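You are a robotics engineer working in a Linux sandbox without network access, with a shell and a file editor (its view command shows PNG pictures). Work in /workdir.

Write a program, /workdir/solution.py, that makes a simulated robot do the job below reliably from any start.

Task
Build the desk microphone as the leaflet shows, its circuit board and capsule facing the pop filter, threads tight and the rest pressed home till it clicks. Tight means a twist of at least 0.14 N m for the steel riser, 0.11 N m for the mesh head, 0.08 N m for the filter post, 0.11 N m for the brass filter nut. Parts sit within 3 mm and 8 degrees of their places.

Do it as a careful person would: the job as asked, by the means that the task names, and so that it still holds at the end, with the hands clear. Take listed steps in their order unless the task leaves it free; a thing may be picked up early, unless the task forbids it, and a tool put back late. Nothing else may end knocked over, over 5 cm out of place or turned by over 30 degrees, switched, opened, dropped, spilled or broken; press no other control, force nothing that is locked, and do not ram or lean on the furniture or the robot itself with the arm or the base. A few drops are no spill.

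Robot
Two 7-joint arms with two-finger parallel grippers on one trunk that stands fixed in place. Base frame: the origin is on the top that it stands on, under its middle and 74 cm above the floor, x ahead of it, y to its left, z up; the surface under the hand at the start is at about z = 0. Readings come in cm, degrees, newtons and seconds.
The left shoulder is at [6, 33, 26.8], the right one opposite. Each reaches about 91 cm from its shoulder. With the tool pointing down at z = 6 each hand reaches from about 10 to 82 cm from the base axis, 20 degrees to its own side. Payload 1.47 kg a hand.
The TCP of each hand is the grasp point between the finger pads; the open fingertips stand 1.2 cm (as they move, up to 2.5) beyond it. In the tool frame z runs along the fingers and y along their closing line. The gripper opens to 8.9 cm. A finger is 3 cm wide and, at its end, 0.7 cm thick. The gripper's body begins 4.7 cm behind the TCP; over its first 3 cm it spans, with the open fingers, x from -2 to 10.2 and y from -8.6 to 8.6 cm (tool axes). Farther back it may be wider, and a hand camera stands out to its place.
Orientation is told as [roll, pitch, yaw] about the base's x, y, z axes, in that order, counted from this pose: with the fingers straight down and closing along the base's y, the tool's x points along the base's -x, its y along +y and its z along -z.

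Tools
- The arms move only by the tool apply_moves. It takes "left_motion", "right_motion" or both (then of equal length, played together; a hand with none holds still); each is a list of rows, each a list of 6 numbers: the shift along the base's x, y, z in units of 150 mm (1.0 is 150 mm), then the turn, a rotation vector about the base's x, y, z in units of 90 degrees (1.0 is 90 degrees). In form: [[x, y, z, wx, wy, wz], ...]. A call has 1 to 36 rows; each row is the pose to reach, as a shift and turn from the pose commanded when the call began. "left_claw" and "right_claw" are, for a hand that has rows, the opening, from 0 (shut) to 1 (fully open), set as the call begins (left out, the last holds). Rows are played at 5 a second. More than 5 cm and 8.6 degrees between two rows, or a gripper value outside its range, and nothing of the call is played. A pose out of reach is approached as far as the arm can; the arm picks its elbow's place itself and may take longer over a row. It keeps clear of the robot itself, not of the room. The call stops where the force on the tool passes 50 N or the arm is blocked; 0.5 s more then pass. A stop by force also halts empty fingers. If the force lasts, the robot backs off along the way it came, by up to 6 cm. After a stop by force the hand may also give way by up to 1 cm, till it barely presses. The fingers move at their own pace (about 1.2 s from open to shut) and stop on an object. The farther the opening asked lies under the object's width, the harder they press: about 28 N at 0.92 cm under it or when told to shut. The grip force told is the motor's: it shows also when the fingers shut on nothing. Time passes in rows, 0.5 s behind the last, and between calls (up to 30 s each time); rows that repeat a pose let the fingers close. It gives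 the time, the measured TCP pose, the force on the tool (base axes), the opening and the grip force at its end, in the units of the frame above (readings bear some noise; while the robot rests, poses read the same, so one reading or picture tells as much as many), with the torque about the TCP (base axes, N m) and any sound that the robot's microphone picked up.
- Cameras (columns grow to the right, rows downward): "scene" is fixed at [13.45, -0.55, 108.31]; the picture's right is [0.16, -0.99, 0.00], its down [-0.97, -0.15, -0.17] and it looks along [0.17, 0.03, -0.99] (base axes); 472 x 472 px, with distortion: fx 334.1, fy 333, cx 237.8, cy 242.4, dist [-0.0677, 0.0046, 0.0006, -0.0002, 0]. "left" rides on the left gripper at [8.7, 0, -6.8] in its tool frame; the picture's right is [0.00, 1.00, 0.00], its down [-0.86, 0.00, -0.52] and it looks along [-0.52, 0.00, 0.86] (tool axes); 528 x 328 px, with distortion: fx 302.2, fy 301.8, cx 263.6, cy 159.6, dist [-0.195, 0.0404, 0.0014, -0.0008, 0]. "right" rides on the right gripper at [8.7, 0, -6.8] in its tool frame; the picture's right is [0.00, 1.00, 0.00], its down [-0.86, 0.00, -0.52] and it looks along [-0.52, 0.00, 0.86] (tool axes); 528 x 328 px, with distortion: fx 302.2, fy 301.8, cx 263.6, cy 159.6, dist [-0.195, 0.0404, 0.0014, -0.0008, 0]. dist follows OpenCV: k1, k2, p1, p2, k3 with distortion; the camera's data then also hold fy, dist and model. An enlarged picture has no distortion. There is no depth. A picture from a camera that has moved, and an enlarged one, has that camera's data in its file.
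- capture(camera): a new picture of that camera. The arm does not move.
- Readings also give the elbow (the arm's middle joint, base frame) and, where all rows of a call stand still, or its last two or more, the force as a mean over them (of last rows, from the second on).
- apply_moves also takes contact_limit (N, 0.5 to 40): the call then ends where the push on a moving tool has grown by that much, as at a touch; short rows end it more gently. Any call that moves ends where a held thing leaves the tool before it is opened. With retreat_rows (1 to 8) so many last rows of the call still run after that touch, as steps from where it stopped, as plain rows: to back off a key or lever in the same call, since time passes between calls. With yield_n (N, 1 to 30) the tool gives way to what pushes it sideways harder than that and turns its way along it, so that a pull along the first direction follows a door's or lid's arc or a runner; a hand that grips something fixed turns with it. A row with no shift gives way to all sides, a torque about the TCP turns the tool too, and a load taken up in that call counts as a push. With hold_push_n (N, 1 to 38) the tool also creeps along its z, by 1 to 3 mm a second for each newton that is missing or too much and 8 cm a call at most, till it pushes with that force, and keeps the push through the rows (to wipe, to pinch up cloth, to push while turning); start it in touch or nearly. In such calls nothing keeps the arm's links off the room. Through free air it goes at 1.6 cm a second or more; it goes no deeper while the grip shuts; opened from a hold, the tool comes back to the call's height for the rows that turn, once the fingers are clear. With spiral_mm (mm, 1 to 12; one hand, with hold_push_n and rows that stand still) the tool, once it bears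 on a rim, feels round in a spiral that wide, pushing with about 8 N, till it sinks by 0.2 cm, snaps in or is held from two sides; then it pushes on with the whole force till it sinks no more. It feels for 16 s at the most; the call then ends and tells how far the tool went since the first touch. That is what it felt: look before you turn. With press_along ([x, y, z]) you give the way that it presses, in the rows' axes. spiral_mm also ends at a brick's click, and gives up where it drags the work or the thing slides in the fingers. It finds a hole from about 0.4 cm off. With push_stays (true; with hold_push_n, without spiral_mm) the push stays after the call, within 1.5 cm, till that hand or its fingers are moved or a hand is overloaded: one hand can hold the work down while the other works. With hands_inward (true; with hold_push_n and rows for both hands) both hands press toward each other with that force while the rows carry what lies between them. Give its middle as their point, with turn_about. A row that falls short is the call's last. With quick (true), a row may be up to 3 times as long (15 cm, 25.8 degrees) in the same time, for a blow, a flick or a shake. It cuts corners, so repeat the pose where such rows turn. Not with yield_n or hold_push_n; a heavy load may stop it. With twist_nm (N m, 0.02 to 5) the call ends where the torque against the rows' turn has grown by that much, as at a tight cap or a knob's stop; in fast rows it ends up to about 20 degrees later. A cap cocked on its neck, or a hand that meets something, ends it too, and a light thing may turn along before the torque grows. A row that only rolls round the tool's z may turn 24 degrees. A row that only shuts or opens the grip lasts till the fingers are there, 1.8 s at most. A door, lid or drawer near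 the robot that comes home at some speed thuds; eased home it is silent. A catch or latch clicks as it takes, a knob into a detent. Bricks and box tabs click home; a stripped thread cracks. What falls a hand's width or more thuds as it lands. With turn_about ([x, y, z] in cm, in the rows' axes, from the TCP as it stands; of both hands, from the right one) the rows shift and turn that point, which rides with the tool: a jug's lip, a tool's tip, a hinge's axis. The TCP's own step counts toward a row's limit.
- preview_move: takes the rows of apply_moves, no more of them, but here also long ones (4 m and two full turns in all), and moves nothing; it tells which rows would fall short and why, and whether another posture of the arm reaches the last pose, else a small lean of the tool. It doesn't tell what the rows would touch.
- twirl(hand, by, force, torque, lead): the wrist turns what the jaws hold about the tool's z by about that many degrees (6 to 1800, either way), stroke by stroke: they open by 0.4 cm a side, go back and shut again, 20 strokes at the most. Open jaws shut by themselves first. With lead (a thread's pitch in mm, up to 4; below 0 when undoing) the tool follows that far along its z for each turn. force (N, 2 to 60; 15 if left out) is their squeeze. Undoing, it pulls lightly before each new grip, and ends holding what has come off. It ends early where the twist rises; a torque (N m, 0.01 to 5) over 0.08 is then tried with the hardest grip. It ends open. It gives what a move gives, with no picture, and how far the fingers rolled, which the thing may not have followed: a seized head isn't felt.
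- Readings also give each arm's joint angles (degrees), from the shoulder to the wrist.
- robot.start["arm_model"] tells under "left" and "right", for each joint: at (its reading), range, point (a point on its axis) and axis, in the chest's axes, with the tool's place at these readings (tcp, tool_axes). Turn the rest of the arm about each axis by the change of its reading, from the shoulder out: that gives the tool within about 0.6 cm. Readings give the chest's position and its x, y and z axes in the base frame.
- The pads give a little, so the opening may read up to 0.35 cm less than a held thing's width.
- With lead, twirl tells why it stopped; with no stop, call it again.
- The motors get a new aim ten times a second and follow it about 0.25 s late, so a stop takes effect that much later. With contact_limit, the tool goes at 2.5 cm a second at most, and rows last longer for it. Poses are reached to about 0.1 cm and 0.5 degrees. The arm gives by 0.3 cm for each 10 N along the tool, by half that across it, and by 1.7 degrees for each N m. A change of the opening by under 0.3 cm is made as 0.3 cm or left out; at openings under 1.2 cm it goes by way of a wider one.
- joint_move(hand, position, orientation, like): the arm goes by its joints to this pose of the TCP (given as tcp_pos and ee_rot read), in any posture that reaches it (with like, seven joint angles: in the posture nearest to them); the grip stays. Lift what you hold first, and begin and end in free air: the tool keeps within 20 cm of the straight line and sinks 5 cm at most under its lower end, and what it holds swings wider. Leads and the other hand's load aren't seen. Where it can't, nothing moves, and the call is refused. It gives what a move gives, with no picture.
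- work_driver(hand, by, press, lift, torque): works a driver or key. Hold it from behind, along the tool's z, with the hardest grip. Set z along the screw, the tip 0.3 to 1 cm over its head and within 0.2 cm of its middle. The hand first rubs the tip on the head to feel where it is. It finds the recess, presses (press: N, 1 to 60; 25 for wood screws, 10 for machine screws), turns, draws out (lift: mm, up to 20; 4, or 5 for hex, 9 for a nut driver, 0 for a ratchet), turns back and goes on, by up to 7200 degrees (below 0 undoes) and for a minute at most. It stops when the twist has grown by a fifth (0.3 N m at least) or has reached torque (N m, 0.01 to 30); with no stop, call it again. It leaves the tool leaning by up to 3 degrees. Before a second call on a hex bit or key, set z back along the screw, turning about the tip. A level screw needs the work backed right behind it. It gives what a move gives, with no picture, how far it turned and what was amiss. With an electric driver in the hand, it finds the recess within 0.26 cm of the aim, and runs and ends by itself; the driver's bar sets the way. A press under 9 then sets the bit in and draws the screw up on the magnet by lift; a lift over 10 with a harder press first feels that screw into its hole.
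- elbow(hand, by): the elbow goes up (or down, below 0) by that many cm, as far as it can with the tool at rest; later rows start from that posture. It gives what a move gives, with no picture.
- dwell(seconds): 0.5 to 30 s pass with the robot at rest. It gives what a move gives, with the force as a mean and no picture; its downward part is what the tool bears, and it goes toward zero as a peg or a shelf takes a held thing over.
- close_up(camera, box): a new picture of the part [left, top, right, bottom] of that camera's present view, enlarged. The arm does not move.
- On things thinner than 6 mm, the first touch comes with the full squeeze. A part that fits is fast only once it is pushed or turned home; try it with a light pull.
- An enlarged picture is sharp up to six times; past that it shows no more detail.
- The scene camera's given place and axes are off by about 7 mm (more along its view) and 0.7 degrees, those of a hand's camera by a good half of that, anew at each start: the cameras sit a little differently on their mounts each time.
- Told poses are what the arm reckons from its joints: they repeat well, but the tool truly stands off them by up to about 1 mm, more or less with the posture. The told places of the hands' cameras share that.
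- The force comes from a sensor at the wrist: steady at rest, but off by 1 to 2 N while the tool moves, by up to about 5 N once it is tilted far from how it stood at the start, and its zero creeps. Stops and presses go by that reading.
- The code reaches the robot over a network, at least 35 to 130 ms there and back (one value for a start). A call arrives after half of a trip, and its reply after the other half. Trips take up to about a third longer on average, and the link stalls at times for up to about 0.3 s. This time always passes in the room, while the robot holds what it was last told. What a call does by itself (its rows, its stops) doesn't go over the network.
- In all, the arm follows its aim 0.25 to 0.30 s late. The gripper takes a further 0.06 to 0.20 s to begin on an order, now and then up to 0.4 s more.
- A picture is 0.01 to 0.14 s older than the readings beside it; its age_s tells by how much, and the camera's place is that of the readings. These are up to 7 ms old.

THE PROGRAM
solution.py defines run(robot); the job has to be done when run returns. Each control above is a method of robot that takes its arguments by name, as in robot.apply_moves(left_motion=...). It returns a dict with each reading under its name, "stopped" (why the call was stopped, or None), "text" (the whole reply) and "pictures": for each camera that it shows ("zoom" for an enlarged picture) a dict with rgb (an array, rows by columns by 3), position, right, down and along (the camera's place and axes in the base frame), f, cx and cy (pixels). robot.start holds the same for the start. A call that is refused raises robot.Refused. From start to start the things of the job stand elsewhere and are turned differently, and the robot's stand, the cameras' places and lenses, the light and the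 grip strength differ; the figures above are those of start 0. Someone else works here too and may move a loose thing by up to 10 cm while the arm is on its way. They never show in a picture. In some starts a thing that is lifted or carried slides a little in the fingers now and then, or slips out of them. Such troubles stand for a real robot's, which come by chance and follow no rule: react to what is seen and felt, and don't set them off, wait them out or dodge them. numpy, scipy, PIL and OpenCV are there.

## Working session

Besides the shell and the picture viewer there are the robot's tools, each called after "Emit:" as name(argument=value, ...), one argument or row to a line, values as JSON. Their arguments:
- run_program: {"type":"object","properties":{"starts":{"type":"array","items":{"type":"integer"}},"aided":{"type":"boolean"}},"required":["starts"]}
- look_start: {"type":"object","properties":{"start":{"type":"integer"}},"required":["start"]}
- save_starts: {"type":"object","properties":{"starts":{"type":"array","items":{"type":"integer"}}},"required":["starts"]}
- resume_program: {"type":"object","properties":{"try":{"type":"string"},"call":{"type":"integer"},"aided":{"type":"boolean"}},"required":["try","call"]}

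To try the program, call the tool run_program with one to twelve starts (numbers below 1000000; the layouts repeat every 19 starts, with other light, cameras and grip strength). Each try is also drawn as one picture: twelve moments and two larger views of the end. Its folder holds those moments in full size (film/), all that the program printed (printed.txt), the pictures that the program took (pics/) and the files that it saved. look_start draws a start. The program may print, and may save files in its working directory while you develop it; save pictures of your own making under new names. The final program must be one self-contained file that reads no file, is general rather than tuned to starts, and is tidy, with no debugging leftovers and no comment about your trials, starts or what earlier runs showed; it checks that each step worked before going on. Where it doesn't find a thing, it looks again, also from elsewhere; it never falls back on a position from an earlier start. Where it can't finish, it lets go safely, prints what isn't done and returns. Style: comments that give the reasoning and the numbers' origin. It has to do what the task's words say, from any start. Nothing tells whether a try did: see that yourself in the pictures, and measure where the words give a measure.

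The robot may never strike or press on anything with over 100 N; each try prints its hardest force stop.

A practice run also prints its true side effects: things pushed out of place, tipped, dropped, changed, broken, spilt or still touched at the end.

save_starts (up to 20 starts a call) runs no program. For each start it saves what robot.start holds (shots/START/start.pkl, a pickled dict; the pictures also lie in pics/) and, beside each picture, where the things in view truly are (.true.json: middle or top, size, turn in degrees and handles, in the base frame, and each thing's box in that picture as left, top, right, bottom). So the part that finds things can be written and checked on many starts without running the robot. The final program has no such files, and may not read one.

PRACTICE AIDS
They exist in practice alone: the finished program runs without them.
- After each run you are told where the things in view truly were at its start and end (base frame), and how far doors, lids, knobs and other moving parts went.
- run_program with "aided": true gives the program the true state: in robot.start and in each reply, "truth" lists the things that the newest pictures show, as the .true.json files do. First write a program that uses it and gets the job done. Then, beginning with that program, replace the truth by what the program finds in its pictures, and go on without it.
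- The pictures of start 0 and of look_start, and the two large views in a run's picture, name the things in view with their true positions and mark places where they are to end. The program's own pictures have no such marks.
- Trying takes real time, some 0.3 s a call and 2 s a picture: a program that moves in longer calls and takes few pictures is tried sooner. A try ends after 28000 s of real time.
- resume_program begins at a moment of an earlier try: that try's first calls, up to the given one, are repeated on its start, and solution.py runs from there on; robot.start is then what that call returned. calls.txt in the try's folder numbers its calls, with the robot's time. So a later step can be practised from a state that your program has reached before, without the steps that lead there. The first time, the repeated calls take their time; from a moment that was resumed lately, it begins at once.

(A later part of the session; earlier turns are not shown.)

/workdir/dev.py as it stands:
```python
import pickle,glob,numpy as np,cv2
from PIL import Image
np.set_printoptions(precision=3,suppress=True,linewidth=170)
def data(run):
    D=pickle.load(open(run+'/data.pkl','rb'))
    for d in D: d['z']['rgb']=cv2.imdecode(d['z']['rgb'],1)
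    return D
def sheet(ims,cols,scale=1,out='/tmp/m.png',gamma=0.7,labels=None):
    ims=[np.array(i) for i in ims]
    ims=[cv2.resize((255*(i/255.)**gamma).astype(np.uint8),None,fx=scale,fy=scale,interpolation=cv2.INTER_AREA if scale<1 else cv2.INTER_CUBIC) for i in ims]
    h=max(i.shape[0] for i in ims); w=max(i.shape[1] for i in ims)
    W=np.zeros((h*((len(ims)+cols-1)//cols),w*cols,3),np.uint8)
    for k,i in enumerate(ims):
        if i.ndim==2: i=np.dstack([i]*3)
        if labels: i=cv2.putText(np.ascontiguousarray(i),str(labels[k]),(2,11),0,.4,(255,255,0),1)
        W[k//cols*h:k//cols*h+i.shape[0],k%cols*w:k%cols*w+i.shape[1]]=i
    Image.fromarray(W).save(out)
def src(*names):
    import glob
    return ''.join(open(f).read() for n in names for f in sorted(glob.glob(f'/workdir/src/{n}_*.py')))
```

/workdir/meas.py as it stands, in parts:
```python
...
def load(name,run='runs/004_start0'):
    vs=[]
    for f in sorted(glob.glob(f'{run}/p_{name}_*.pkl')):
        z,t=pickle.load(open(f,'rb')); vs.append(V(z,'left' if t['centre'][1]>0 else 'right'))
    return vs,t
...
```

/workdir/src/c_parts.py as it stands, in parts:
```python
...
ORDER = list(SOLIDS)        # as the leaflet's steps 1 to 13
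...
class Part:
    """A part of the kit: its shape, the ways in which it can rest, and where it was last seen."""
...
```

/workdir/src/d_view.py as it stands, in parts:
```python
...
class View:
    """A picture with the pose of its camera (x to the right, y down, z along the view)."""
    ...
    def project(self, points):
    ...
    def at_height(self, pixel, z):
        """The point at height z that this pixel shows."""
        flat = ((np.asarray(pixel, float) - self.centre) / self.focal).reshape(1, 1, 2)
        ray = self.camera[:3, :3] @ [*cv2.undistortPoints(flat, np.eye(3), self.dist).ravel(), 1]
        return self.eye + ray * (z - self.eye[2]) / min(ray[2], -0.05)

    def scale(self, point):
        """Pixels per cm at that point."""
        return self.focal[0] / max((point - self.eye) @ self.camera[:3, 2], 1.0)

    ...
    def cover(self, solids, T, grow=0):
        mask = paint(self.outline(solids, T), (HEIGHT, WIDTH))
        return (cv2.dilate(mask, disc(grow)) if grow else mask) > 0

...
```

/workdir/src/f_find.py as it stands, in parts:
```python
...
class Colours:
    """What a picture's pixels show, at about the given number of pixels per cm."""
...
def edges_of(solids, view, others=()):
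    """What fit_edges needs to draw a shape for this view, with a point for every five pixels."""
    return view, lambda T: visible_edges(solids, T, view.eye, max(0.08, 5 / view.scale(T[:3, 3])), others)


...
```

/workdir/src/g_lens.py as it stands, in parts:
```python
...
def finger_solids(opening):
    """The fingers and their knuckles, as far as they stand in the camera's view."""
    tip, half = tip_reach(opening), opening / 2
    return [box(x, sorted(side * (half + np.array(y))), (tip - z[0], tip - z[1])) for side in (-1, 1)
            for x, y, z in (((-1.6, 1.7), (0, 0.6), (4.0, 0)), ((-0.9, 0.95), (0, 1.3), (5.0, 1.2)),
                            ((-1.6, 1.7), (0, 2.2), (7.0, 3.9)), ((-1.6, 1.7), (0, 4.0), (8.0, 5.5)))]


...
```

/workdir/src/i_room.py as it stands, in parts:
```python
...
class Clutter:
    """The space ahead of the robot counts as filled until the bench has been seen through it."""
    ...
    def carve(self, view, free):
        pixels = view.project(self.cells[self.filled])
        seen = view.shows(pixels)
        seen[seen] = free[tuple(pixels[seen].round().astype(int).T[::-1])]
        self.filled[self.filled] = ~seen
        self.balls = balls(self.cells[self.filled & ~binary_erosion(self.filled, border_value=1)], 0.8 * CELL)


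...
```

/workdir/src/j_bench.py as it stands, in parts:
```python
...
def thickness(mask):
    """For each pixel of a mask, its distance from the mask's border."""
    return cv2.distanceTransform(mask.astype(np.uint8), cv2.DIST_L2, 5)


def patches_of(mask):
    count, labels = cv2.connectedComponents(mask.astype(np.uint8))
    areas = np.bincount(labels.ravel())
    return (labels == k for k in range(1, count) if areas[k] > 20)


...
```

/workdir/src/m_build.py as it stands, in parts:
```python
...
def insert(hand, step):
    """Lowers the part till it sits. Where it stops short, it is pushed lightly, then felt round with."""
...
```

```bash
cd /workdir; for d in runs/031_start*; do echo == $d; cut -c1-200 $d/log.txt | head -120; done
```

```text
== runs/031_start0
[12 17s]    calibrate left True [ 0.03 -0.26 -0.5 ] [-0.5   0.24  0.22] [-0.14 -0.05]
[14 17s]    identify [41.  7.] foot 1.31 [-0.09 -0.28 -0.1 ] tilt 0.2/0 yaw -0.1
[15 17s]    identify [ 58. -10.] post 1.19 [ 0.09 -0.21  0.03] tilt 0.1/0
[16 17s]    identify [ 53. -21.] capsule 1.28 [ 0.06 -0.23  0.02] tilt 99.0/99
[17 17s]    identify [ 41. -27.] filter 1.19 [ 0.01 -0.4  -0.06] tilt 0.3/0 yaw 0.3
[18 17s]    identify [34. 32.] sleeve 1.23 [-0.   -0.27 -0.06] tilt 0.1/0
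[21 26s]    identify [36. 41.] mount 1.30 [ 0.11 -0.17 -0.05] tilt 0.1/0
[22 26s]    identify [35. -6.] nut 1.37 [ 0.21 -0.42 -0.03] tilt 0.1/0
[23 26s]    identify [22.  8.] board 1.39 [ 0.09 -0.35 -0.05] tilt 0.1/0 yaw -2.5
[24 26s]    identify [19. -4.] frame 1.17 [ 0.16 -0.39 -0.02] tilt 90.0/90
[25 26s]    identify [21.  6.] riser 1.06 [ 0.11 -0.36  0.  ] tilt 90.0/90
[28 37s]    identify [ 12. -13.] ring 1.40 [ 0.19 -0.26 -0.04] tilt 0.0/0
[29 37s]    identify [ 27. -19.] deck 1.20 [ 0.19 -0.21 -0.03] tilt 0.1/0
[39 52s]    calibrate right True [-0.23 -0.16  0.77] [-0.05 -0.16  0.04] [-0.02  0.  ]
[41 52s]    identify [50. -9.] head 1.05 [-0.13  0.08 -0.06] tilt 90.0/90
[45 60s] TAKE riser right shifting_grips at [21.   5.8  2.4] yaw -84 lean 0 w 5.00/6.80
[51 69s]    inspect 1.11 [-0.01 -0.14  0.04] tilt 90.0/90
[54 76s]    taken w 4.96 [-0.05 -0.11  0.05] tilt 90.0/90
[61 93s]    put down ['[-0.3  0.1  0. ] tilt 90.0/90[26. -9.  1.]']
[61 93s] TAKE riser left next_grips at [25.7 -9.4  3.1] yaw 46 lean 35 w 2.20/4.00
[69 110s]    identify [27. -9.] riser 0.86 [ 0.01 -0.01 -0.05] tilt 90.0/90
[70 110s]    identify [18. -1.] frame 1.15 [-0.03 -0.05 -0.09] tilt 90.0/90
[71 110s]    inspect 0.84 [-0.01 -0.02  0.05] tilt 90.0/90
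[74 120s]    taken w 2.16 [0.09 0.06 0.02] tilt 90.0/90
[82 141s]    put down ['[ 0.  -0.1  0. ] tilt 0.0/0[ 20. -12.   3.]']
[82 141s] TAKE frame left shifting_grips at [18.6 -2.5  2.3] yaw -211 lean 0 w 6.60/8.40
[90 159s]    identify [18. -2.] frame 1.12 [ 0.02  0.02 -0.12] tilt 90.1/90
[91 159s]    inspect 1.11 [ 0.01 -0.02  0.12] tilt 90.1/90
[94 169s]    taken w 6.56 [ 0.01 -0.05  0.08] tilt 90.1/90
[101 185s]    put down ['[-0.2  -0.3   0.05] tilt 90.1/90[20. -0.  2.]']
[101 185s] TAKE deck left shifting_grips at [ 27.4 -18.7   2.6] yaw -250 lean 0 w 3.98/5.78
[109 202s]    inspect 1.30 [-0.01 -0.04  0.1 ] tilt 0.0/0
[112 210s]    taken w 4.0 [ 0.01 -0.03  0.11] tilt 0.1/0
[119 222s]    MOVES frame [20.4, 0.0, 2.0] -> [20.1, 0.3, 1.6] tilt 101 put_down/let_go
[120 224s]    MOVES frame [20.1, 0.3, 1.6] -> [19.6, 0.0, 1.5] tilt 105 put_down/let_go
[120 224s]    put down ['[ 1.8 -0.8 -1.9] tilt 0.0/55[20.  0.  1.]']
[125 234s]    identify [20. -1.] deck 0.72 [ 0.57 -1.08 -2.  ] tilt 148.0/55
[126 234s]    identify [ 21. -13.] riser 1.13 [ 0.17 -0.23 -0.02] tilt 0.0/0
[127 234s]    identify [21. -1.] None
[132 247s]    identify [22. -1.] None
[136 257s]    identify [21. -0.] None
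[140 267s]    identify [35. -5.] None
[147 282s]    identify [ 71. -48.] None
[151 290s]    identify [21. -1.] None
[155 297s]    identify [17.  4.] None
[156 297s]    identify [64.  3.] None
[159 302s]    identify [20. -0.] None
[163 313s]    identify [21. -0.] None
[164 313s]    identify [ 2. 27.] None
[165 313s]    identify [54. 56.] None
[168 318s]    identify [21. -1.] None
[169 318s]    identify [56. 19.] None
[173 329s]    identify [21. -0.] None
[174 329s]    identify [18.  3.] None
[175 329s]    identify [56. 33.] None
[176 329s]    identify [ 56. -71.] None
[180 344s]    identify [21. -0.] None
[181 344s]    identify [56. 53.] None
[185 355s]    identify [ 69. -49.] None
[186 355s]    identify [20. -0.] None
[193 372s]    identify [ 46. -69.] None
[194 372s]    identify [ 71. -48.] None
[198 380s]    identify [20. -1.] None
[202 387s]    identify [17.  4.] None
[203 387s]    identify [60.  6.] None
[204 387s]    identify [64.  3.] None
[208 398s]    identify [61.  2.] None
[209 398s]    identify [56. 71.] None
[213 409s]    identify [ 55. -71.] None
[220 423s]    identify [68.  5.] None
[220 423s] TAKE riser left next_grips at [ 20.2 -12.1   4. ] yaw -250 lean 0 w 2.20/4.00
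[225 433s]    identify [21. -1.] None
[226 433s]    identify [18.  3.] None
[229 438s]    identify [ 19. -10.] riser 1.18 [ 0.   -0.08 -0.04] tilt 0.1/0
[230 438s]    inspect 1.16 [0.08 0.02 0.04] tilt 0.1/0
[233 446s]    taken w 2.2 [-0.04 -0.05  0.07] tilt 0.2/0
[236 451s]    foot 0.65 [-0.11 -0.01  0.08] tilt 0.3/0 yaw 0.1
[237 451s]    held 0.54 [ 0.06 -0.04  0.11] tilt 0.3/0 -> [-0.02 -0.04  0.14] tilt 0.3/0
[238 451s]    target 0.76 [-0.11  0.03  0.2 ]
[244 461s]    inserted in 5 calls; z -0.30 [-0.04 -0.02  0.1 ] tilt 0.1/0
[289 586s] ## riser turned 1073 twist 0.0
[290 588s]    BUILT riser [ 0.01  0.06 -0.21] tilt 0.3/0
[295 595s]    identify [21. -1.] None
[299 605s]    identify [20. -0.] None
[303 614s]    identify [21. -0.] None
[307 624s]    identify [35. -5.] None
[314 641s]    identify [ 71. -48.] None
[318 648s]    identify [21. -1.] None
[322 655s]    identify [17.  4.] None
[325 659s]    identify [18.  2.] None
[326 659s]    identify [21. -1.] None
[330 670s]    identify [21. -0.] None
[331 670s]    identify [54. 56.] None
[334 674s]    identify [21. -1.] None
[335 674s]    identify [56. 21.] None
[339 685s]    identify [20. -0.] None
[340 685s]    identify [56. 33.] None
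[341 685s]    identify [ 56. -71.] None
[345 698s]    identify [21. -0.] None
[346 698s]    identify [56. 53.] None
[350 709s]    identify [20. -0.] None
[351 709s]    identify [ 69. -49.] None
[352 709s]    identify [61.  2.] None
[359 730s]    identify [ 71. -48.] None
[360 730s]    identify [61.  2.] None
[364 740s]    identify [20. -1.] None
[368 747s]    identify [17.  4.] deck 0.65 [-0.25  0.93 -2.01] tilt 147.9/55
[369 747s]    identify [60.  6.] None
[370 747s]    identify [64.  3.] None
[374 759s]    identify [61.  3.] None
[375 759s]    identify [56. 71.] None
[379 771s]    identify [ 55. -71.] None
[383 779s]    identify [47. 70.] None
[387 786s]    identify [68.  5.] None
[387 786s] TAKE mount left next_grips at [35.6 41.4  2.4] yaw -150 lean 0 w 5.76/7.56
[394 797s]    inspect 1.31 [-0.04 -0.02  0.12] tilt 0.1/0
[397 806s]    taken w 5.8 [-0.1  -0.13  0.17] tilt 0.1/0
[400 812s]    foot 0.66 [-0.17 -0.07  0.07] tilt 0.2/0 yaw -0.0
[401 812s]    held 0.57 [-0.03 -0.02  0.16] tilt 0.1/0 -> [-0.03 -0.02  0.13] tilt 0.1/0
[402 812s]    target 0.61 [-0.16 -0.01  0.2 ]
== runs/031_start5
[12 18s]    calibrate left True [ 0.07 -0.04 -0.15] [-0.22 -0.25 -0.33] [-0.1  -0.06]
[14 18s]    identify [ 57. -17.] filter 1.42 [-0.    0.02 -0.07] tilt 0.1/0 yaw 0.3
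[15 18s]    identify [ 57. -29.] head 1.10 [ 0.04  0.11 -0.04] tilt 90.0/90
[16 18s]    identify [ 45. -28.] capsule 1.33 [0.05 0.06 0.01] tilt 99.0/99
[17 18s]    identify [34. 31.] mount 1.34 [-0.02  0.   -0.08] tilt 0.0/0
[18 18s]    identify [34. 21.] None
[19 18s]    identify [ 29. -37.] deck 1.40 [-0.02 -0.02 -0.05] tilt 0.1/0
[20 18s]    identify [ 45. -16.] frame 1.18 [-0.01  0.05 -0.05] tilt 90.0/90
[21 18s]    identify [ 47. -28.] post 1.19 [0.07 0.07 0.03] tilt 0.1/0
[24 31s]    identify [35. -1.] foot 1.37 [ 0.06 -0.3  -0.13] tilt 0.1/0 yaw 0.3
[25 31s]    identify [48. -2.] ring 1.48 [ 0.03 -0.06 -0.05] tilt 0.0/0
[26 31s]    identify [21.  1.] sleeve 1.63 [ 0.06 -0.09 -0.09] tilt 0.1/0
[27 31s]    identify [34. 20.] board 1.23 [ 0.04 -0.01 -0.01] tilt 0.2/0 yaw 0.3
[30 39s]    identify [ 29. -15.] riser 1.09 [-0.11  0.39 -0.04] tilt 90.0/90
[31 39s]    identify [ 30. -25.] nut 1.44 [-0.16  0.45 -0.04] tilt 0.1/0
[32 39s]    identify [47. 69.] None
[42 56s]    calibrate right True [-0.15 -0.09 -0.71] [ 0.04 -0.23 -0.31] [-0.08 -0.06]
[44 56s]    identify [ 70. -53.] None
[48 63s] TAKE riser left next_grips at [ 28.3 -14.2   3. ] yaw -26 lean 35 w 2.20/4.00
[55 76s]    identify [ 30. -15.] riser 1.00 [-0.02  0.12 -0.02] tilt 90.0/90
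[56 76s]    inspect 0.84 [0.08 0.1  0.03] tilt 90.0/90
[59 84s]    taken w 2.2 [ 0.05  0.03 -0.03] tilt 90.0/90
[66 102s]    put down ['[-0.1  0.   0. ] tilt 0.0/0[ 20. -15.   3.]']
[66 102s] TAKE riser left shifting_grips at [ 20.  -15.    3.4] yaw -256 lean 0 w 2.19/3.99
[71 112s] ## Setback: something has been moved.
[75 121s]    identify [ 45. -15.] frame 1.06 [-0.18  0.2  -0.06] tilt 90.0/90
[75 121s] TAKE riser left next_grips at [ 20. -15.   4.] yaw -256 lean 0 w 2.20/4.00
[82 136s]    inspect 1.17 [-0.08  0.11  0.02] tilt 0.0/0
[85 142s]    taken w 2.16 [-0.14  0.01 -0.  ] tilt 0.0/0
[88 148s]    foot 0.68 [-0.19 -0.1   0.12] tilt 0.2/0 yaw 0.3
[89 148s]    held 0.57 [ 0.04 -0.13  0.03] tilt 0.3/0 -> [-0.02 -0.13  0.06] tilt 0.3/0
[90 148s]    target 0.66 [-0.14 -0.06  0.25]
[96 157s]    inserted in 5 calls; z -0.25 [-0.08 -0.02  0.05] tilt 0.3/0
[141 287s] ## riser turned 1071 twist 0.0
[142 289s]    BUILT riser [-0.17 -0.02 -0.25] tilt 0.2/0
[142 289s] TAKE board left shifting_grips at [34.1 21.   2.6] yaw -152 lean 0 w 1.58/3.38
[150 304s] ## Setback: the board isn't where it was.
[155 315s]    identify [34. 21.] board 1.07 [-0.16  0.23 -0.  ] tilt 0.1/0 yaw -0.2
[155 315s] TAKE board left shifting_grips at [33.9 21.2  2.6] yaw 28 lean 0 w 1.58/3.38
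[157 330s] ## Setback: the left arm can't take the board that way.
[157 330s] TAKE board right shifting_grips at [33.9 21.2  2.6] yaw -152 lean 0 w 1.58/3.38
[164 355s] ## Setback: the board isn't where it was.
[169 368s]    identify [34. 21.] board 1.08 [-0.17  0.24 -0.  ] tilt 0.1/0 yaw -0.3
[169 368s] TAKE mount left next_grips at [33.8 31.   2.4] yaw -190 lean 0 w 5.76/7.56
[175 377s]    inspect 1.41 [-0.08 -0.02  0.06] tilt 0.0/0
[177 384s]    MOVES mount [33.8, 31.0, 1.3] -> [43.3, 28.0, 1.3] tilt 0 take
[180 389s] ## Setback: the jaws missed the mount.
[180 389s] TAKE mount left next_grips at [33.7 31.   2.4] yaw -160 lean 0 w 5.76/7.56
[185 394s] ## Setback: something has been moved.
[188 399s]    identify [43. 28.] mount 1.34 [-0.16  0.26 -0.07] tilt 0.1/0
[188 399s] TAKE mount left next_grips at [43.1 28.3  2.4] yaw 70 lean 0 w 5.76/7.56
[194 407s]    inspect 1.39 [-0.05  0.1   0.07] tilt 0.0/0
[197 417s]    taken w 5.8 [ 0.02  0.09 -0.01] tilt 0.1/0
[200 422s]    foot 0.68 [-0.01  0.06  0.11] tilt 0.3/0 yaw 0.0
[201 422s]    held 0.55 [ 0.11  0.02 -0.01] tilt 0.4/0 -> [0.13 0.02 0.03] tilt 0.7/0
[202 422s]    target 0.37 [-0.07  0.04  0.23]
[212 438s]    inserted in 9 calls; z -0.02 [0.08 0.01 0.02] tilt 0.8/0
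[224 457s]    STOP stopped in row 4 (left hand): the held thing left the tool; the commanded pose is now the measured one build_in/press
[224 457s] ## Setback: the left arm didn't get to where it was sent.
[224 457s] TAKE frame right next_grips at [ 44.4 -15.4   3. ] yaw -72 lean 24 w 3.89/5.69
[233 474s]    identify [ 45. -16.] frame 1.04 [-0.13  0.1  -0.1 ] tilt 90.0/90
[234 474s]    inspect 1.01 [ 0.13 -0.1   0.1 ] tilt 90.0/90
[237 484s]    taken w 3.88 [ 0.16 -0.07  0.01] tilt 89.9/90
[245 504s]    put down ['[-0.1  0.1  0. ] tilt 0.0/0 yaw -0.4[20. -9.  3.]']
[245 504s] TAKE frame left next_grips at [20.  -9.   5.5] yaw -213 lean 0 w 3.20/5.00
[252 517s]    identify [1. 0.] None
[255 522s]    inspect 1.25 [-0.08 -0.   -0.03] tilt 0.1/0 yaw 0.4
[258 529s]    taken w 3.2 [-0.12 -0.02 -0.02] tilt 0.1/0 yaw 0.4
[261 535s]    foot 0.56 [ 0.05 -0.05  0.1 ] tilt 0.2/0 yaw 0.5
[262 535s]    held 0.61 [ 0.02 -0.04 -0.02] tilt 0.1/0 yaw 0.2 -> [ 0.12 -0.04  0.06] tilt 0.1/0 yaw 0.2
[263 535s]    target 0.50 [-0.01 -0.05  0.22]
[269 545s]    inserted in 5 calls; z 0.02 [ 0.02 -0.01 -0.  ] tilt 0.2/0 yaw -0.4
[281 564s] ## frame snap True
[281 564s]    BUILT frame [-0.12  0.13 -0.26] tilt 0.2/0 yaw -0.5
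[281 564s] TAKE board right next_grips at [33.9 21.2  2.7] yaw 28 lean 0 w 1.60/3.40
[286 577s] ## Setback: the right arm can't take the board that way.
[286 577s] TAKE board left shifting_grips at [33.6 21.1  3.1] yaw 28 lean 35 w 1.58/3.38
[294 592s]    inspect 1.27 [-0.03  0.07  0.  ] tilt 0.1/0 yaw -0.0
[297 599s]    taken w 1.59 [-0.02  0.09  0.  ] tilt 0.1/0 yaw -0.0
[305 617s]    put down ['[-0.1  0.1  0. ] tilt 0.1/0 yaw -0.0[35. 21.  2.]']
[305 617s] TAKE board left next_grips at [35.  21.   2.7] yaw -132 lean 0 w 1.60/3.40
[309 626s] ## Setback: the left arm can't take the board that way.
[309 626s] TAKE board left next_grips at [35.  21.   2.7] yaw 48 lean 0 w 1.60/3.40
[315 633s]    inspect 1.29 [-0.01  0.11  0.  ] tilt 0.1/0 yaw 0.2
[318 640s]    taken w 1.59 [ 0.    0.11 -0.04] tilt 0.4/0 yaw 0.2
[321 647s]    foot 0.56 [-0.16 -0.04  0.11] tilt 0.2/0 yaw 0.1
[322 647s]    held 0.43 [-0.06 -0.07 -0.04] tilt 0.0/0 yaw 0.7 -> [-0.1  -0.07 -0.05] tilt 0.3/0 yaw 0.7
[323 647s]    target 0.57 [-0.11 -0.01  0.22]
[329 662s]    inserted in 5 calls; z 0.04 [-0.13  0.   -0.01] tilt 0.4/1 yaw 0.6
[331 664s]    BUILT board [-0.1   0.01 -0.26] tilt 0.2/0 yaw 0.1
[331 664s] TAKE sleeve right next_grips at [21.3  2.7  4.8] yaw -110 lean 0 w 4.04/5.84
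[339 678s]    inspect 1.52 [-0.01 -0.08  0.13] tilt 0.0/0
[342 687s]    taken w 4.0 [ 0.03 -0.01  0.13] tilt 0.0/0
[345 692s]    foot 0.51 [-0.18 -0.06  0.11] tilt 0.2/0 yaw 0.3
[346 692s]    held 0.71 [-0.06  0.    0.1 ] tilt 0.1/0 -> [-0.14 -0.02  0.09] tilt 0.1/0
[347 692s]    target 0.50 [-0.19 -0.01  0.23]
[354 709s]    inserted in 6 calls; z -0.13 [-0.19 -0.03  0.16] tilt 0.2/0
[356 711s]    BUILT sleeve [-0.2   0.08 -0.26] tilt 0.2/0
[356 711s] TAKE post right shifting_grips at [ 47.9 -22.   11.8] yaw -170 lean 0 w 1.30/3.10
[364 728s]    inspect 1.28 [ 0.01 -0.1  -0.05] tilt 0.2/0
[367 735s]    taken w 1.4 [ 0.02 -0.07 -0.06] tilt 0.2/0
[376 757s]    put down ['[-0.1  0.   0. ] tilt 0.2/0[26. 21.  7.]']
[376 757s] TAKE nut right shifting_grips at [ 30.  -24.3   2.6] yaw -160 lean 0 w 2.07/3.87
[384 777s]    inspect 1.41 [-0.01 -0.14 -0.03] tilt 0.0/0
[387 784s]    taken w 2.08 [-0.08 -0.05  0.  ] tilt 0.0/0
[395 802s]    put down ['[-0.1  0.   0. ] tilt 0.0/0[ 20. -15.   1.]']
[395 802s] TAKE capsule right shifting_grips at [ 42.8 -28.6   3. ] yaw -218 lean 20 w 2.74/4.54
[399 818s] ## Setback: the right arm can't take the capsule that way.
[399 818s] TAKE capsule right shifting_grips at [ 42.8 -28.6   3. ] yaw -38 lean 20 w 2.74/4.54
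[405 834s]    inspect 1.38 [0.13 0.01 0.02] tilt 99.0/99
[408 842s]    taken w 2.76 [ 0.09 -0.02  0.05] tilt 99.3/99
[417 862s]    put down ['[-0.1   0.    0.04] tilt 99.0/99[20. 12.  1.]']
[417 862s] TAKE deck right shifting_grips at [ 29.7 -36.5   3. ] yaw -190 lean 35 w 3.99/5.79
[425 877s]    inspect 1.39 [-0.11 -0.05  0.14] tilt 0.0/0
[428 885s]    taken w 3.96 [-0.14 -0.05  0.08] tilt 0.1/1
[436 903s]    put down ['[-0.2  0.1  0. ] tilt 0.0/0[ 29. -21.   1.]']
[436 903s] TAKE deck left next_grips at [ 29.  -21.    3.3] yaw -250 lean 0 w 3.28/5.08
[445 920s]    inspect 1.39 [-0.1   0.1   0.04] tilt 0.0/0
[448 926s]    taken w 3.28 [-0.07  0.01  0.02] tilt 0.0/0
[451 932s]    foot 0.52 [0.02 0.13 0.1 ] tilt 0.3/0 yaw 0.3
```

```bash
cd /workdir && tail -n +121 runs/031_start5/log.txt | grep -v identify | cut -c1-170 | tail -50; grep -E "tighten|run_down" runs/031_start5/detail.txt | sed -n '1,6p;26,44p' | cut -c1-220; grep preview runs/031_start5/detail.txt | cut -c1-250; tail -2 runs/031_start0/log.txt
```

```text
[452 932s]    held 0.58 [0.08 0.11 0.04] tilt 0.2/0 -> [0.02 0.1  0.05] tilt 0.7/0
[453 932s]    target 0.52 [-0.01  0.13  0.21]
[459 942s]    inserted in 5 calls; z -0.04 [-0.01  0.01  0.04] tilt 0.1/0
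[471 959s] ## deck snap True
[471 959s]    BUILT deck [-0.08  0.19 -0.26] tilt 0.3/0
[471 959s] TAKE capsule left next_grips at [21.  11.7  3. ] yaw -198 lean 35 w 2.74/4.54
[479 970s]    inspect 1.43 [-0.06 -0.   -0.07] tilt 98.9/99
[482 978s]    taken w 2.76 [-0.04 -0.03 -0.05] tilt 98.9/99
[491 998s]    put down ['[-0.1   0.    0.01] tilt 0.0/0 yaw -1.2[38. 21.  2.]']
[491 998s] TAKE capsule left next_grips at [38.  21.   3.8] yaw -188 lean 0 w 0.90/2.70
[499 1009s]    inspect 1.26 [-0.06  0.02 -0.  ] tilt 0.0/0 yaw -0.1
[502 1016s]    taken w 0.88 [-0.07  0.03  0.01] tilt 0.0/0 yaw -0.1
[506 1024s]    foot 0.52 [0.06 0.09 0.11] tilt 0.3/0 yaw 0.3
[507 1024s]    held 0.36 [0.07 0.05 0.09] tilt 0.3/0 yaw -0.4 -> [0.04 0.02 0.06] tilt 0.3/0 yaw -0.4
[508 1024s]    target 0.51 [0.04 0.08 0.22]
[514 1034s]    inserted in 5 calls; z -0.02 [0.02 0.07 0.01] tilt 0.4/0 yaw 0.0
[532 1061s] ## Setback: the left arm didn't get to where it was sent.
[532 1061s] TAKE ring left next_grips at [47.8 -2.3  2.4] yaw 40 lean 0 w 4.16/5.96
[540 1070s]    inspect 1.56 [0.08 0.08 0.05] tilt 0.0/0
[543 1077s]    taken w 4.2 [0.08 0.08 0.02] tilt 0.0/0
[546 1083s]    foot 0.55 [ 0.11 -0.01  0.11] tilt 0.4/0 yaw 0.3
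[547 1083s]    held 0.73 [ 0.09 -0.02  0.05] tilt 0.5/0 -> [ 0.06 -0.02  0.04] tilt 0.5/0
[548 1083s]    target 0.46 [ 0.08 -0.02  0.22]
[555 1099s]    inserted in 6 calls; z -0.03 [0.03 0.03 0.06] tilt 0.1/0
[557 1102s]    BUILT ring [-0.09  0.07 -0.25] tilt 0.4/0
[557 1102s] TAKE head right next_grips at [ 55.5 -28.7   2.9] yaw 27 lean 35 w 4.06/5.86
[566 1117s]    inspect 0.94 [0.11 0.13 0.03] tilt 89.9/90
[569 1125s]    taken w 4.08 [0.06 0.11 0.01] tilt 89.9/90
[578 1147s]    put down ['[-0.1   0.1  -0.05] tilt 0.0/0[ 32. -21.   3.]']
[578 1147s] TAKE head right next_grips at [ 32.  -21.    4.9] yaw -153 lean 0 w 4.00/5.80
[586 1157s]    inspect 1.01 [-0.01 -0.12  0.08] tilt 0.1/0
[589 1164s]    taken w 4.04 [-0.01 -0.08  0.08] tilt 0.1/0
[592 1170s]    foot 0.55 [-0.12 -0.23  0.12] tilt 0.5/0 yaw -0.2
[593 1170s]    held 0.46 [-0.01 -0.15  0.04] tilt 0.5/1 -> [-0.01 -0.16  0.06] tilt 0.5/1
[594 1170s]    target 0.48 [-0.12 -0.21  0.22]
[600 1184s]    inserted in 5 calls; z -0.08 [-0.08 -0.11  0.03] tilt 0.2/0
[645 1307s] ## head turned 1081 twist 0.0
[646 1308s]    BUILT head [-0.19  0.11 -0.2 ] tilt 0.5/0
[646 1308s] TAKE post right next_grips at [26.  21.  12.4] yaw -110 lean 0 w 1.35/3.15
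[654 1316s]    inspect 1.26 [ 0.09 -0.1  -0.08] tilt 0.1/0
[657 1323s]    taken w 1.36 [ 0.1  -0.11 -0.1 ] tilt 0.1/0
[660 1331s]    foot 0.52 [-0.18 -0.24  0.11] tilt 0.3/0 yaw -0.4
[661 1331s]    held 0.51 [ 0.05 -0.07 -0.11] tilt 0.5/0 -> [ 0.06 -0.08 -0.12] tilt 0.9/0
[662 1331s]    target 0.48 [-0.18 -0.13  0.28]
[668 1341s]    inserted in 5 calls; z 0.11 [ 0.12 -0.1  -0.11] tilt 0.2/0
[713 1468s] ## post turned 1084 twist 0.0
[714 1470s]    BUILT post [-0.35  0.06 -0.27] tilt 0.3/0
[714 1470s] ## Not done: there is no way to take the filter.
[716 1479s] END real 1318 s cpu 146 s 133 views
[97 164s] run_down a l 20 {'hold_push_n': 3, 'twist_nm': 0.05} [33.73  0.79  5.93] [ 0.2 -0.2 82.6] F [0.7 4.  3.1] tz 0.02 w 2.16 | [33.7, 0.8, 4.5] -42.0 0 
[98 166s] run_down a l 1 {'left_claw': 0.36} [33.73  0.8   5.93] [ 0.2 -0.2 82.5] F [ 0.2 -0.2 -0.1] tz 0.0 w 3.2 | [33.7, 0.8, 4.5] -42.0 0 
[99 171s] run_down a l 22 {} [33.59  0.57  6.13] [   0.    -0.1 -127.2] F [0.2 0.  0. ] tz 0.0 w 3.2 | [33.7, 0.8, 4.5] -42.0 0 
[100 172s] run_down a l 1 {'left_claw': 0.0} [33.58  0.58  6.13] [  -0.1   -0.1 -127.2] F [0.  0.4 0.1] tz 0.0 w 2.2 | [33.7, 0.8, 4.5] -42.0 0 
[101 180s] run_down a l 20 {'hold_push_n': 3, 'twist_nm': 0.05} [33.76  1.    6.07] [ 0.  -0.3 82.7] F [0.8 3.8 3. ] tz 0.02 w 2.2 | [33.7, 0.8, 4.4] 168.0 0 
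[102 182s] run_down a l 1 {'left_claw': 0.36} [33.76  1.    6.06] [ 0.  -0.2 82.6] F [ 0.1 -0.2 -0.2] tz 0.0 w 3.2 | [33.7, 0.8, 4.4] 168.0 0 
[122 257s] run_down a l 1 {'left_claw': 0.36} [33.66  0.6   5.56] [ 0.  -0.2 82.6] F [ 0.1  0.2 -0.1] tz 0.01 w 3.2 | [33.7, 0.7, 4.1] 139.0 0 
[123 262s] run_down a l 22 {} [33.6   0.68  5.54] [  -0.2    0.3 -127.5] F [ 0.  -0.1 -0.1] tz 0.01 w 3.2 | [33.7, 0.7, 4.1] 139.0 0 
[124 264s] run_down a l 1 {'left_claw': 0.0} [33.65  0.65  5.55] [  -0.1    0.2 -127.5] F [ 1.8 -1.1 -0.2] tz 0.01 w 2.2 | [33.7, 0.7, 4.1] 138.0 0 
[125 265s] run_down a l 20 {'hold_push_n': 3, 'twist_nm': 0.05} [33.63  0.66  5.55] [  -0.1    0.2 -136.6] F [ 1.  -0.6  0.5] tz -0.09 w 2.2 | [33.7, 0.8, 4.1] 129.0 0 stopped in row 3 (left hand): the torque grew by the
[126 266s] run_down a l 1 {'left_claw': 0.36} [33.63  0.66  5.54] [  -0.1    0.2 -136.6] F [0.1 0.1 0. ] tz 0.01 w 3.2 | [33.7, 0.7, 4.1] 129.0 0 
[127 268s] tighten a l 5 {} [33.73  0.69  5.52] [  -0.1    0.2 -127.4] F [0.1 0.  0. ] tz 0.01 w 3.2 | [33.7, 0.7, 4.1] 129.0 0 
[128 269s] tighten a l 1 {'left_claw': 0.0} [33.7   0.71  5.52] [  -0.2    0.2 -127.4] F [-0.8  1.   0.5] tz 0.01 w 2.16 | [33.7, 0.7, 4.1] 129.0 0 
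[129 272s] tighten a l 35 {'twist_nm': 0.19} [33.69  0.73  5.52] [  -0.1    0.  -137.2] F [-0.1  0.   0. ] tz -0.05 w 2.16 | [33.7, 0.7, 4.1] 120.0 0 stopped in row 8 (left hand): the torque grew by the amount asked; the
[130 273s] tighten d l 0 {'seconds': 0.6} [33.69  0.73  5.52] [  -0.1    0.1 -137.1] F [0.1 0.1 0.2] tz -0.06 w 2.16 | [33.7, 0.7, 4.1] 120.0 0 
[131 275s] tighten a l 1 {'left_claw': 0.36} [33.69  0.73  5.51] [  -0.1    0.1 -137.1] F [0.  0.1 0. ] tz 0.02 w 3.2 | [33.7, 0.7, 4.1] 120.0 0 
[132 276s] tighten a l 5 {} [33.65  0.7   5.59] [  -0.1    0.  -127.2] F [0.3 0.2 0.2] tz 0.02 w 3.2 | [33.7, 0.7, 4.1] 120.0 0 
[133 278s] tighten a l 1 {'left_claw': 0.0} [33.67  0.69  5.59] [  -0.1    0.  -127.3] F [ 0.9 -0.3  0.2] tz 0.02 w 2.2 | [33.7, 0.7, 4.1] 120.0 0 
[134 279s] tighten a l 35 {'twist_nm': 0.19} [33.67  0.69  5.59] [  -0.1    0.  -129.2] F [0.5 0.3 0.3] tz -0.15 w 2.2 | [33.7, 0.7, 4.1] 118.0 0 stopped in row 3 (left hand): the torque grew by the amount asked; the
[135 280s] tighten d l 0 {'seconds': 0.6} [33.67  0.69  5.59] [  -0.1    0.  -129.1] F [0.3 0.3 0.3] tz -0.18 w 2.2 | [33.7, 0.7, 4.1] 118.0 0 
[136 281s] tighten a l 1 {'left_claw': 0.36} [33.66  0.69  5.58] [  -0.1    0.  -129.1] F [0.  0.2 0.2] tz 0.02 w 3.2 | [33.7, 0.7, 4.1] 118.0 0 
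[137 282s] tighten a l 4 {} [33.66  0.69  5.58] [  -0.1    0.  -127.1] F [ 0.1  0.1 -0.1] tz 0.01 w 3.2 | [33.7, 0.7, 4.1] 118.0 0 
[138 284s] tighten a l 1 {'left_claw': 0.0} [33.67  0.68  5.58] [  -0.1    0.  -127.1] F [ 0.3 -0.2  0. ] tz 0.01 w 2.2 | [33.7, 0.7, 4.1] 118.0 0 
[139 285s] tighten a l 35 {'twist_nm': 0.19} [33.67  0.68  5.58] [  -0.1    0.  -128.3] F [0.5 0.2 0.2] tz -0.16 w 2.2 | [33.7, 0.7, 4.1] 117.0 0 stopped in row 3 (left hand): the torque grew by the amount asked; the
[140 286s] tighten d l 0 {'seconds': 0.6} [33.67  0.68  5.58] [  -0.1    0.  -128.3] F [0.4 0.3 0.2] tz -0.18 w 2.2 | [33.7, 0.7, 4.1] 117.0 0 
[157 330s] preview ft hand would fall short: row 28, 29, 30, 31, 32, 33, 34, 35, 36 (row 28: joint 7 at its end (1 is at the shoulder); short by 0.2 cm and 84.0 degrees; another posture of the arm reaches the last pose)
[286 577s] preview right hand would fall short: row 31, 32, 33, 34, 35, 36 (row 31: joint 7 at its end (1 is at the shoulder); short by 0.5 cm and 104.0 degrees; another posture of the arm reaches the last pose)
[309 626s] preview left hand would fall short: row 30, 31, 32, 33, 34, 35, 36 (row 30: the arm would meet the robot's body; short by 0.2 cm and 40.0 degrees; another posture of the arm reaches the last pose)
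[399 818s] preview right hand would fall short: row 29, 30, 31, 32, 33, 34, 35, 36 (row 29: the arm would meet the robot's body; short by 0.3 cm and 62.0 degrees; another posture of the arm reaches the last pose)
[521 1038s] ## Not done: the frame can't be found.
[522 1043s] END real 961 s cpu 186 s 219 views
```

```bash
cd /workdir && grep -E "^\[5(1[4-9]|2[0-9]|3[0-2]) " runs/031_start5/detail.txt | cut -c1-230; cat >> dev.py <<'E'
def views(run):
    return pickle.load(open(f'/workdir/runs/{run}/views.pkl','rb'))
LOADER='''
def mkview(d):
    v=View(dict(rgb=cv2.imdecode(d['jpg'],1),f=d['f'][0],fy=d['f'][1],cx=d['c'][0],cy=d['c'][1],dist=d['dist']),d['T']@d['mount'])
    v.blocked=v.cover(finger_solids(d['opening']),d['T'],0.01*v.focal[0]); return v
def draw(v,solids,T,im=None,col=(255,0,0),others=()):
    im=v.rgb.copy() if im is None else im
    p,_=edges_of(solids,v,others)[1](T)
    for u in v.project(p).round().astype(int): cv2.circle(im,tuple(u.tolist()),1,col,-1) if abs(u).max()<5000 else 0
    return im
'''
E
cat > /tmp/v.py <<'E'
import os; os.chdir('/workdir'); import sys; sys.path.insert(0,'.')
from dev import *
exec(src(*'abcdefghijk')); exec(LOADER)
V=views('031_start5'); C=Clutter(); P={n:Part(n) for n in ORDER}; ims=[]
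for k,d in enumerate(V):
    if d['tag']!='survey/look': continue
    v=mkview(d); scale=v.scale(v.at_height(v.centre,0)); col=Colours(v,d['cast'],scale)
    nxt=next(e for e in V[k+1:] if 'identify' not in e['tag'])
    known=np.any([v.cover(P[n].solids,T,.6*scale) for n,T in nxt['poses'].items() if T is not None],0)
    free=col.bench|known
    for patch in patches_of(~free&~v.blocked):
        if patch.sum()<60*scale**2 and not (patch[[0,-1]].any() or patch[:,[0,-1]].any()): free|=patch
    f=thickness(free|v.blocked)>.4*scale
    C.carve(v,f); im=v.rgb.copy(); im[~f]//=2; im[~f,0]=200; ims.append(im)
H=(C.filled*C.cells[...,2]).max(2)
hm=cv2.resize(cv2.applyColorMap((H*9).astype(np.uint8),cv2.COLORMAP_JET)[::-1,::-1,::-1].copy(),None,fx=5,fy=5,interpolation=cv2.INTER_NEAREST)
sheet(ims+[hm],3,1,gamma=1)
E
OMP_NUM_THREADS=1 timeout 200 python3 /tmp/v.py
```

```text
[514 1034s] insert a l 2 {} [33.77  0.75 19.76] [-0.1 -0.5  2.3] F [-0.3  0.5  2.9] tz 0.03 w 0.88 | [33.8, 0.7, 17.9] -88.0 0 
[515 1035s] let_go a l 1 {'left_claw': 0.21} [33.76  0.81 19.66] [-0.1 -0.5  2.3] F [0.6 0.2 0.3] tz 0.03 w 1.88 | [33.8, 0.8, 17.9] -88.0 0 
[516 1037s] let_go a l 4 {} [33.73  0.84 23.3 ] [-0.2 -0.5  2.3] F [-0.1  0.2  0.2] tz 0.02 w 1.88 | [33.8, 0.8, 17.9] -88.0 0 
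[517 1038s] press a l 1 {'left_claw': 0.0} [33.73  0.83 23.28] [-0.2 -0.5  2.3] F [0.1 0.  0.2] tz 0.02 w 0.0 | [33.8, 0.8, 17.9] -88.0 0 
[518 1039s] press a l 4 {} [33.87  0.82 22.98] [0.3 0.1 2.3] F [0.2 0.1 0.3] tz 0.02 w 0.0 | [33.8, 0.8, 17.9] -88.0 0 
[519 1042s] press a l 11 {'contact_limit': 3} [33.89  0.78 22.27] [0.3 0.1 2.3] F [0.2 0.4 0.9] tz 0.02 w 0.0 | [33.8, 0.8, 17.9] -88.0 0 stopped in row 8 (left hand): the force on the tool changed by as much
[520 1043s] press a l 2 {} [33.89  0.78 22.27] [0.3 0.1 2.3] F [0.1 0.3 0.8] tz 0.02 w 0.0 | [33.8, 0.8, 17.9] -88.0 0 
[521 1045s] press a l 6 {'hold_push_n': 8} [34.01  0.66 22.25] [ 0.  -0.1  2.3] F [-0.2  1.3  8.7] tz 0.02 w 0.0 | [33.9, 0.7, 17.9] -88.0 2 
[522 1046s] press a l 2 {} [33.97  0.71 22.25] [ 0.  -0.2  2.3] F [-0.2  0.4  8. ] tz 0.02 w 0.0 | [33.8, 0.7, 17.9] -88.0 2 
[523 1048s] press a l 6 {'hold_push_n': 14} [34.11  0.63 22.19] [-0.2 -0.4  2.3] F [ 0.2  1.  13.4] tz 0.02 w 0.0 | [33.9, 0.6, 17.9] -89.0 5 
[524 1048s] press a l 2 {} [34.11  0.63 22.19] [-0.2 -0.4  2.3] F [ 0.3  1.2 13.6] tz 0.02 w 0.0 | [33.9, 0.6, 17.9] -89.0 5 
[525 1050s] press a l 6 {'hold_push_n': 20} [34.16  0.62 22.17] [-0.4 -0.5  2.4] F [-0.7  2.3 20.2] tz 0.03 w 0.0 | [33.9, 0.6, 17.9] -90.0 6 
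[526 1051s] press a l 2 {} [34.16  0.62 22.17] [-0.4 -0.5  2.4] F [-0.5  2.3 20.3] tz 0.02 w 0.0 | [33.9, 0.6, 17.9] -90.0 6 
[527 1053s] press a l 6 {'hold_push_n': 25} [34.16  0.58 22.17] [-0.4 -0.6  2.4] F [-1.3  4.4 25.3] tz 0.02 w 0.0 | [33.9, 0.6, 17.9] -90.0 6 
[528 1054s] press a l 2 {} [34.13  0.61 22.17] [-0.5 -0.7  2.4] F [-0.5  2.6 22.7] tz 0.01 w 0.0 | [33.9, 0.6, 17.9] -90.0 6 
[529 1056s] press a l 6 {'hold_push_n': 30} [34.18  0.61 22.17] [-0.6 -0.7  2.4] F [-2.3  4.6 29.7] tz 0.02 w 0.0 | [33.9, 0.6, 17.9] -90.0 6 
[530 1057s] press a l 2 {} [34.22  0.65 22.16] [-0.7 -0.7  2.4] F [-2.   3.1 29.2] tz 0.02 w 0.0 | [33.9, 0.6, 17.9] -90.0 6 
[531 1059s] press a l 6 {'hold_push_n': 35} [34.25  0.63 22.17] [-0.8 -0.8  2.4] F [-3.5  4.7 34.3] tz 0.03 w 0.0 | [34.0, 0.6, 17.9] -90.0 6 
[532 1061s] press a l 5 {} [33.82  1.04 22.45] [0.3 0.1 2.3] F [ 0.2 -0.1 -0.3] tz 0.02 w 0.0 | [33.7, 0.7, 17.9] -87.0 0 
[532 1061s] ## Setback: the left arm didn't get to where it was sent.
```

View /tmp/m.png

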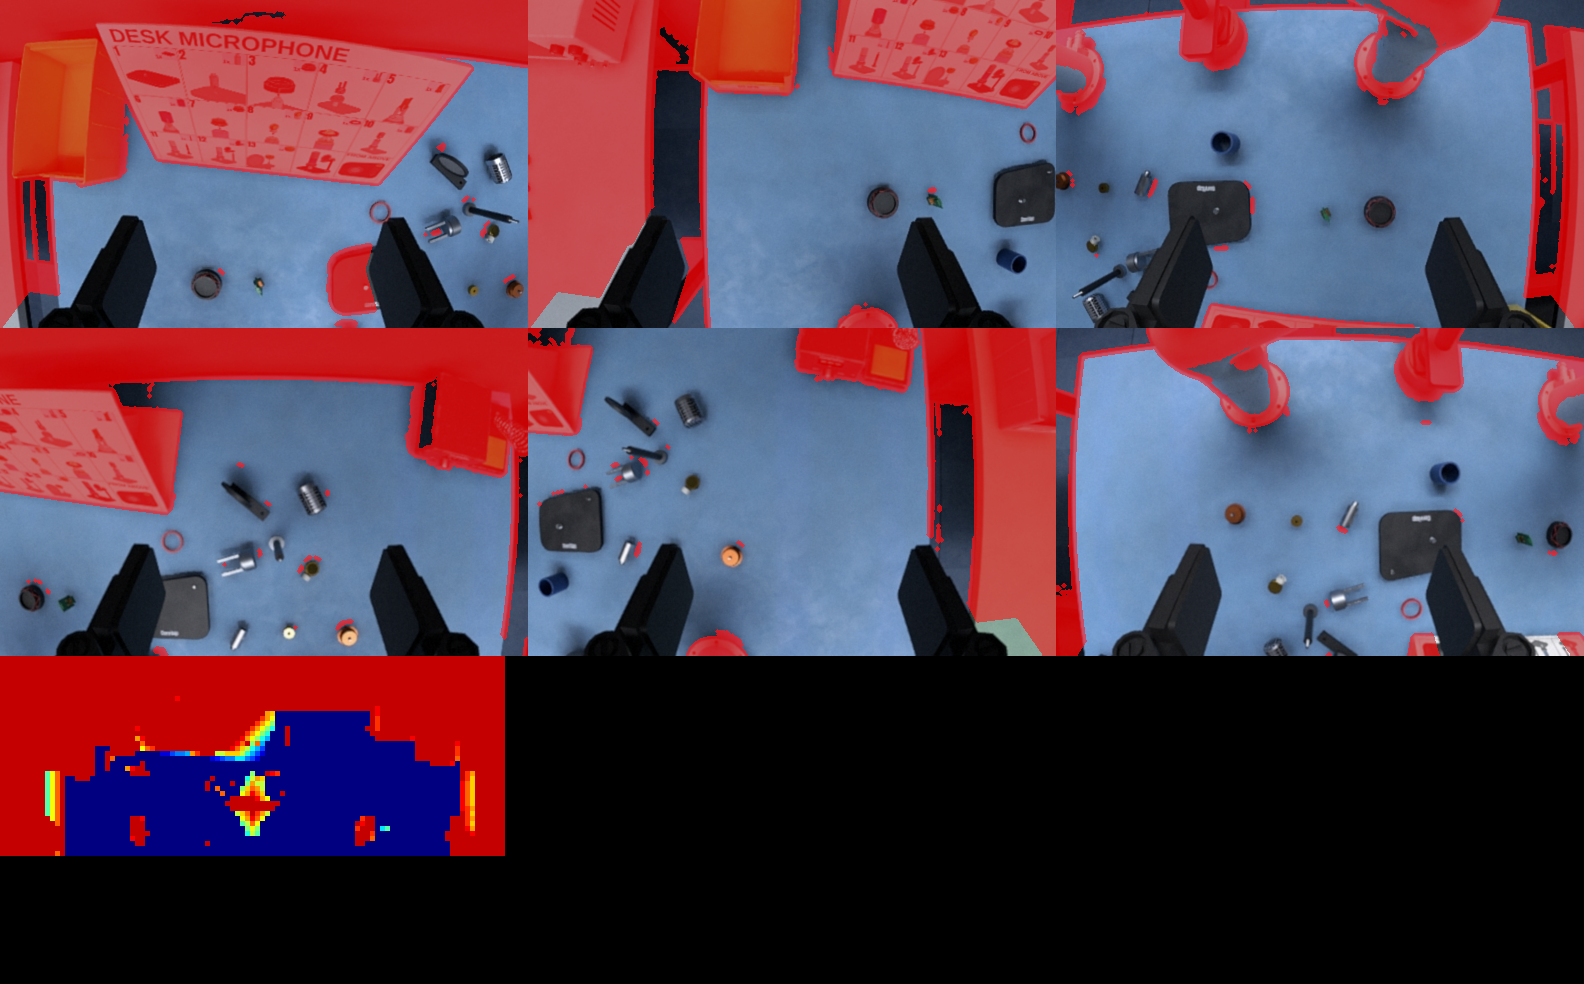

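```bash
cd /workdir && cat > /tmp/v.py <<'E'
import os; os.chdir('/workdir'); import sys; sys.path.insert(0,'.')
from dev import *
exec(src(*'abcdefghijk')); exec(LOADER)
V=views('031_start5'); P={n:Part(n) for n in ORDER}; ims=[];lab=[]
for d in V:
    if d['n'] in (18,149,150,164,55,56,70):
        ims.append(mkview(d).rgb); lab.append(f"{d['n']} {d['tag']}")
V=views('031_start0')
for d in V:
    if d['n'] in (68,108): ims.append(mkview(d).rgb); lab.append(f"{d['n']} {d['tag']}")
sheet(ims,3,.9,labels=lab)
E
OMP_NUM_THREADS=1 timeout 200 python3 /tmp/v.py
```

```text
(no output)
```

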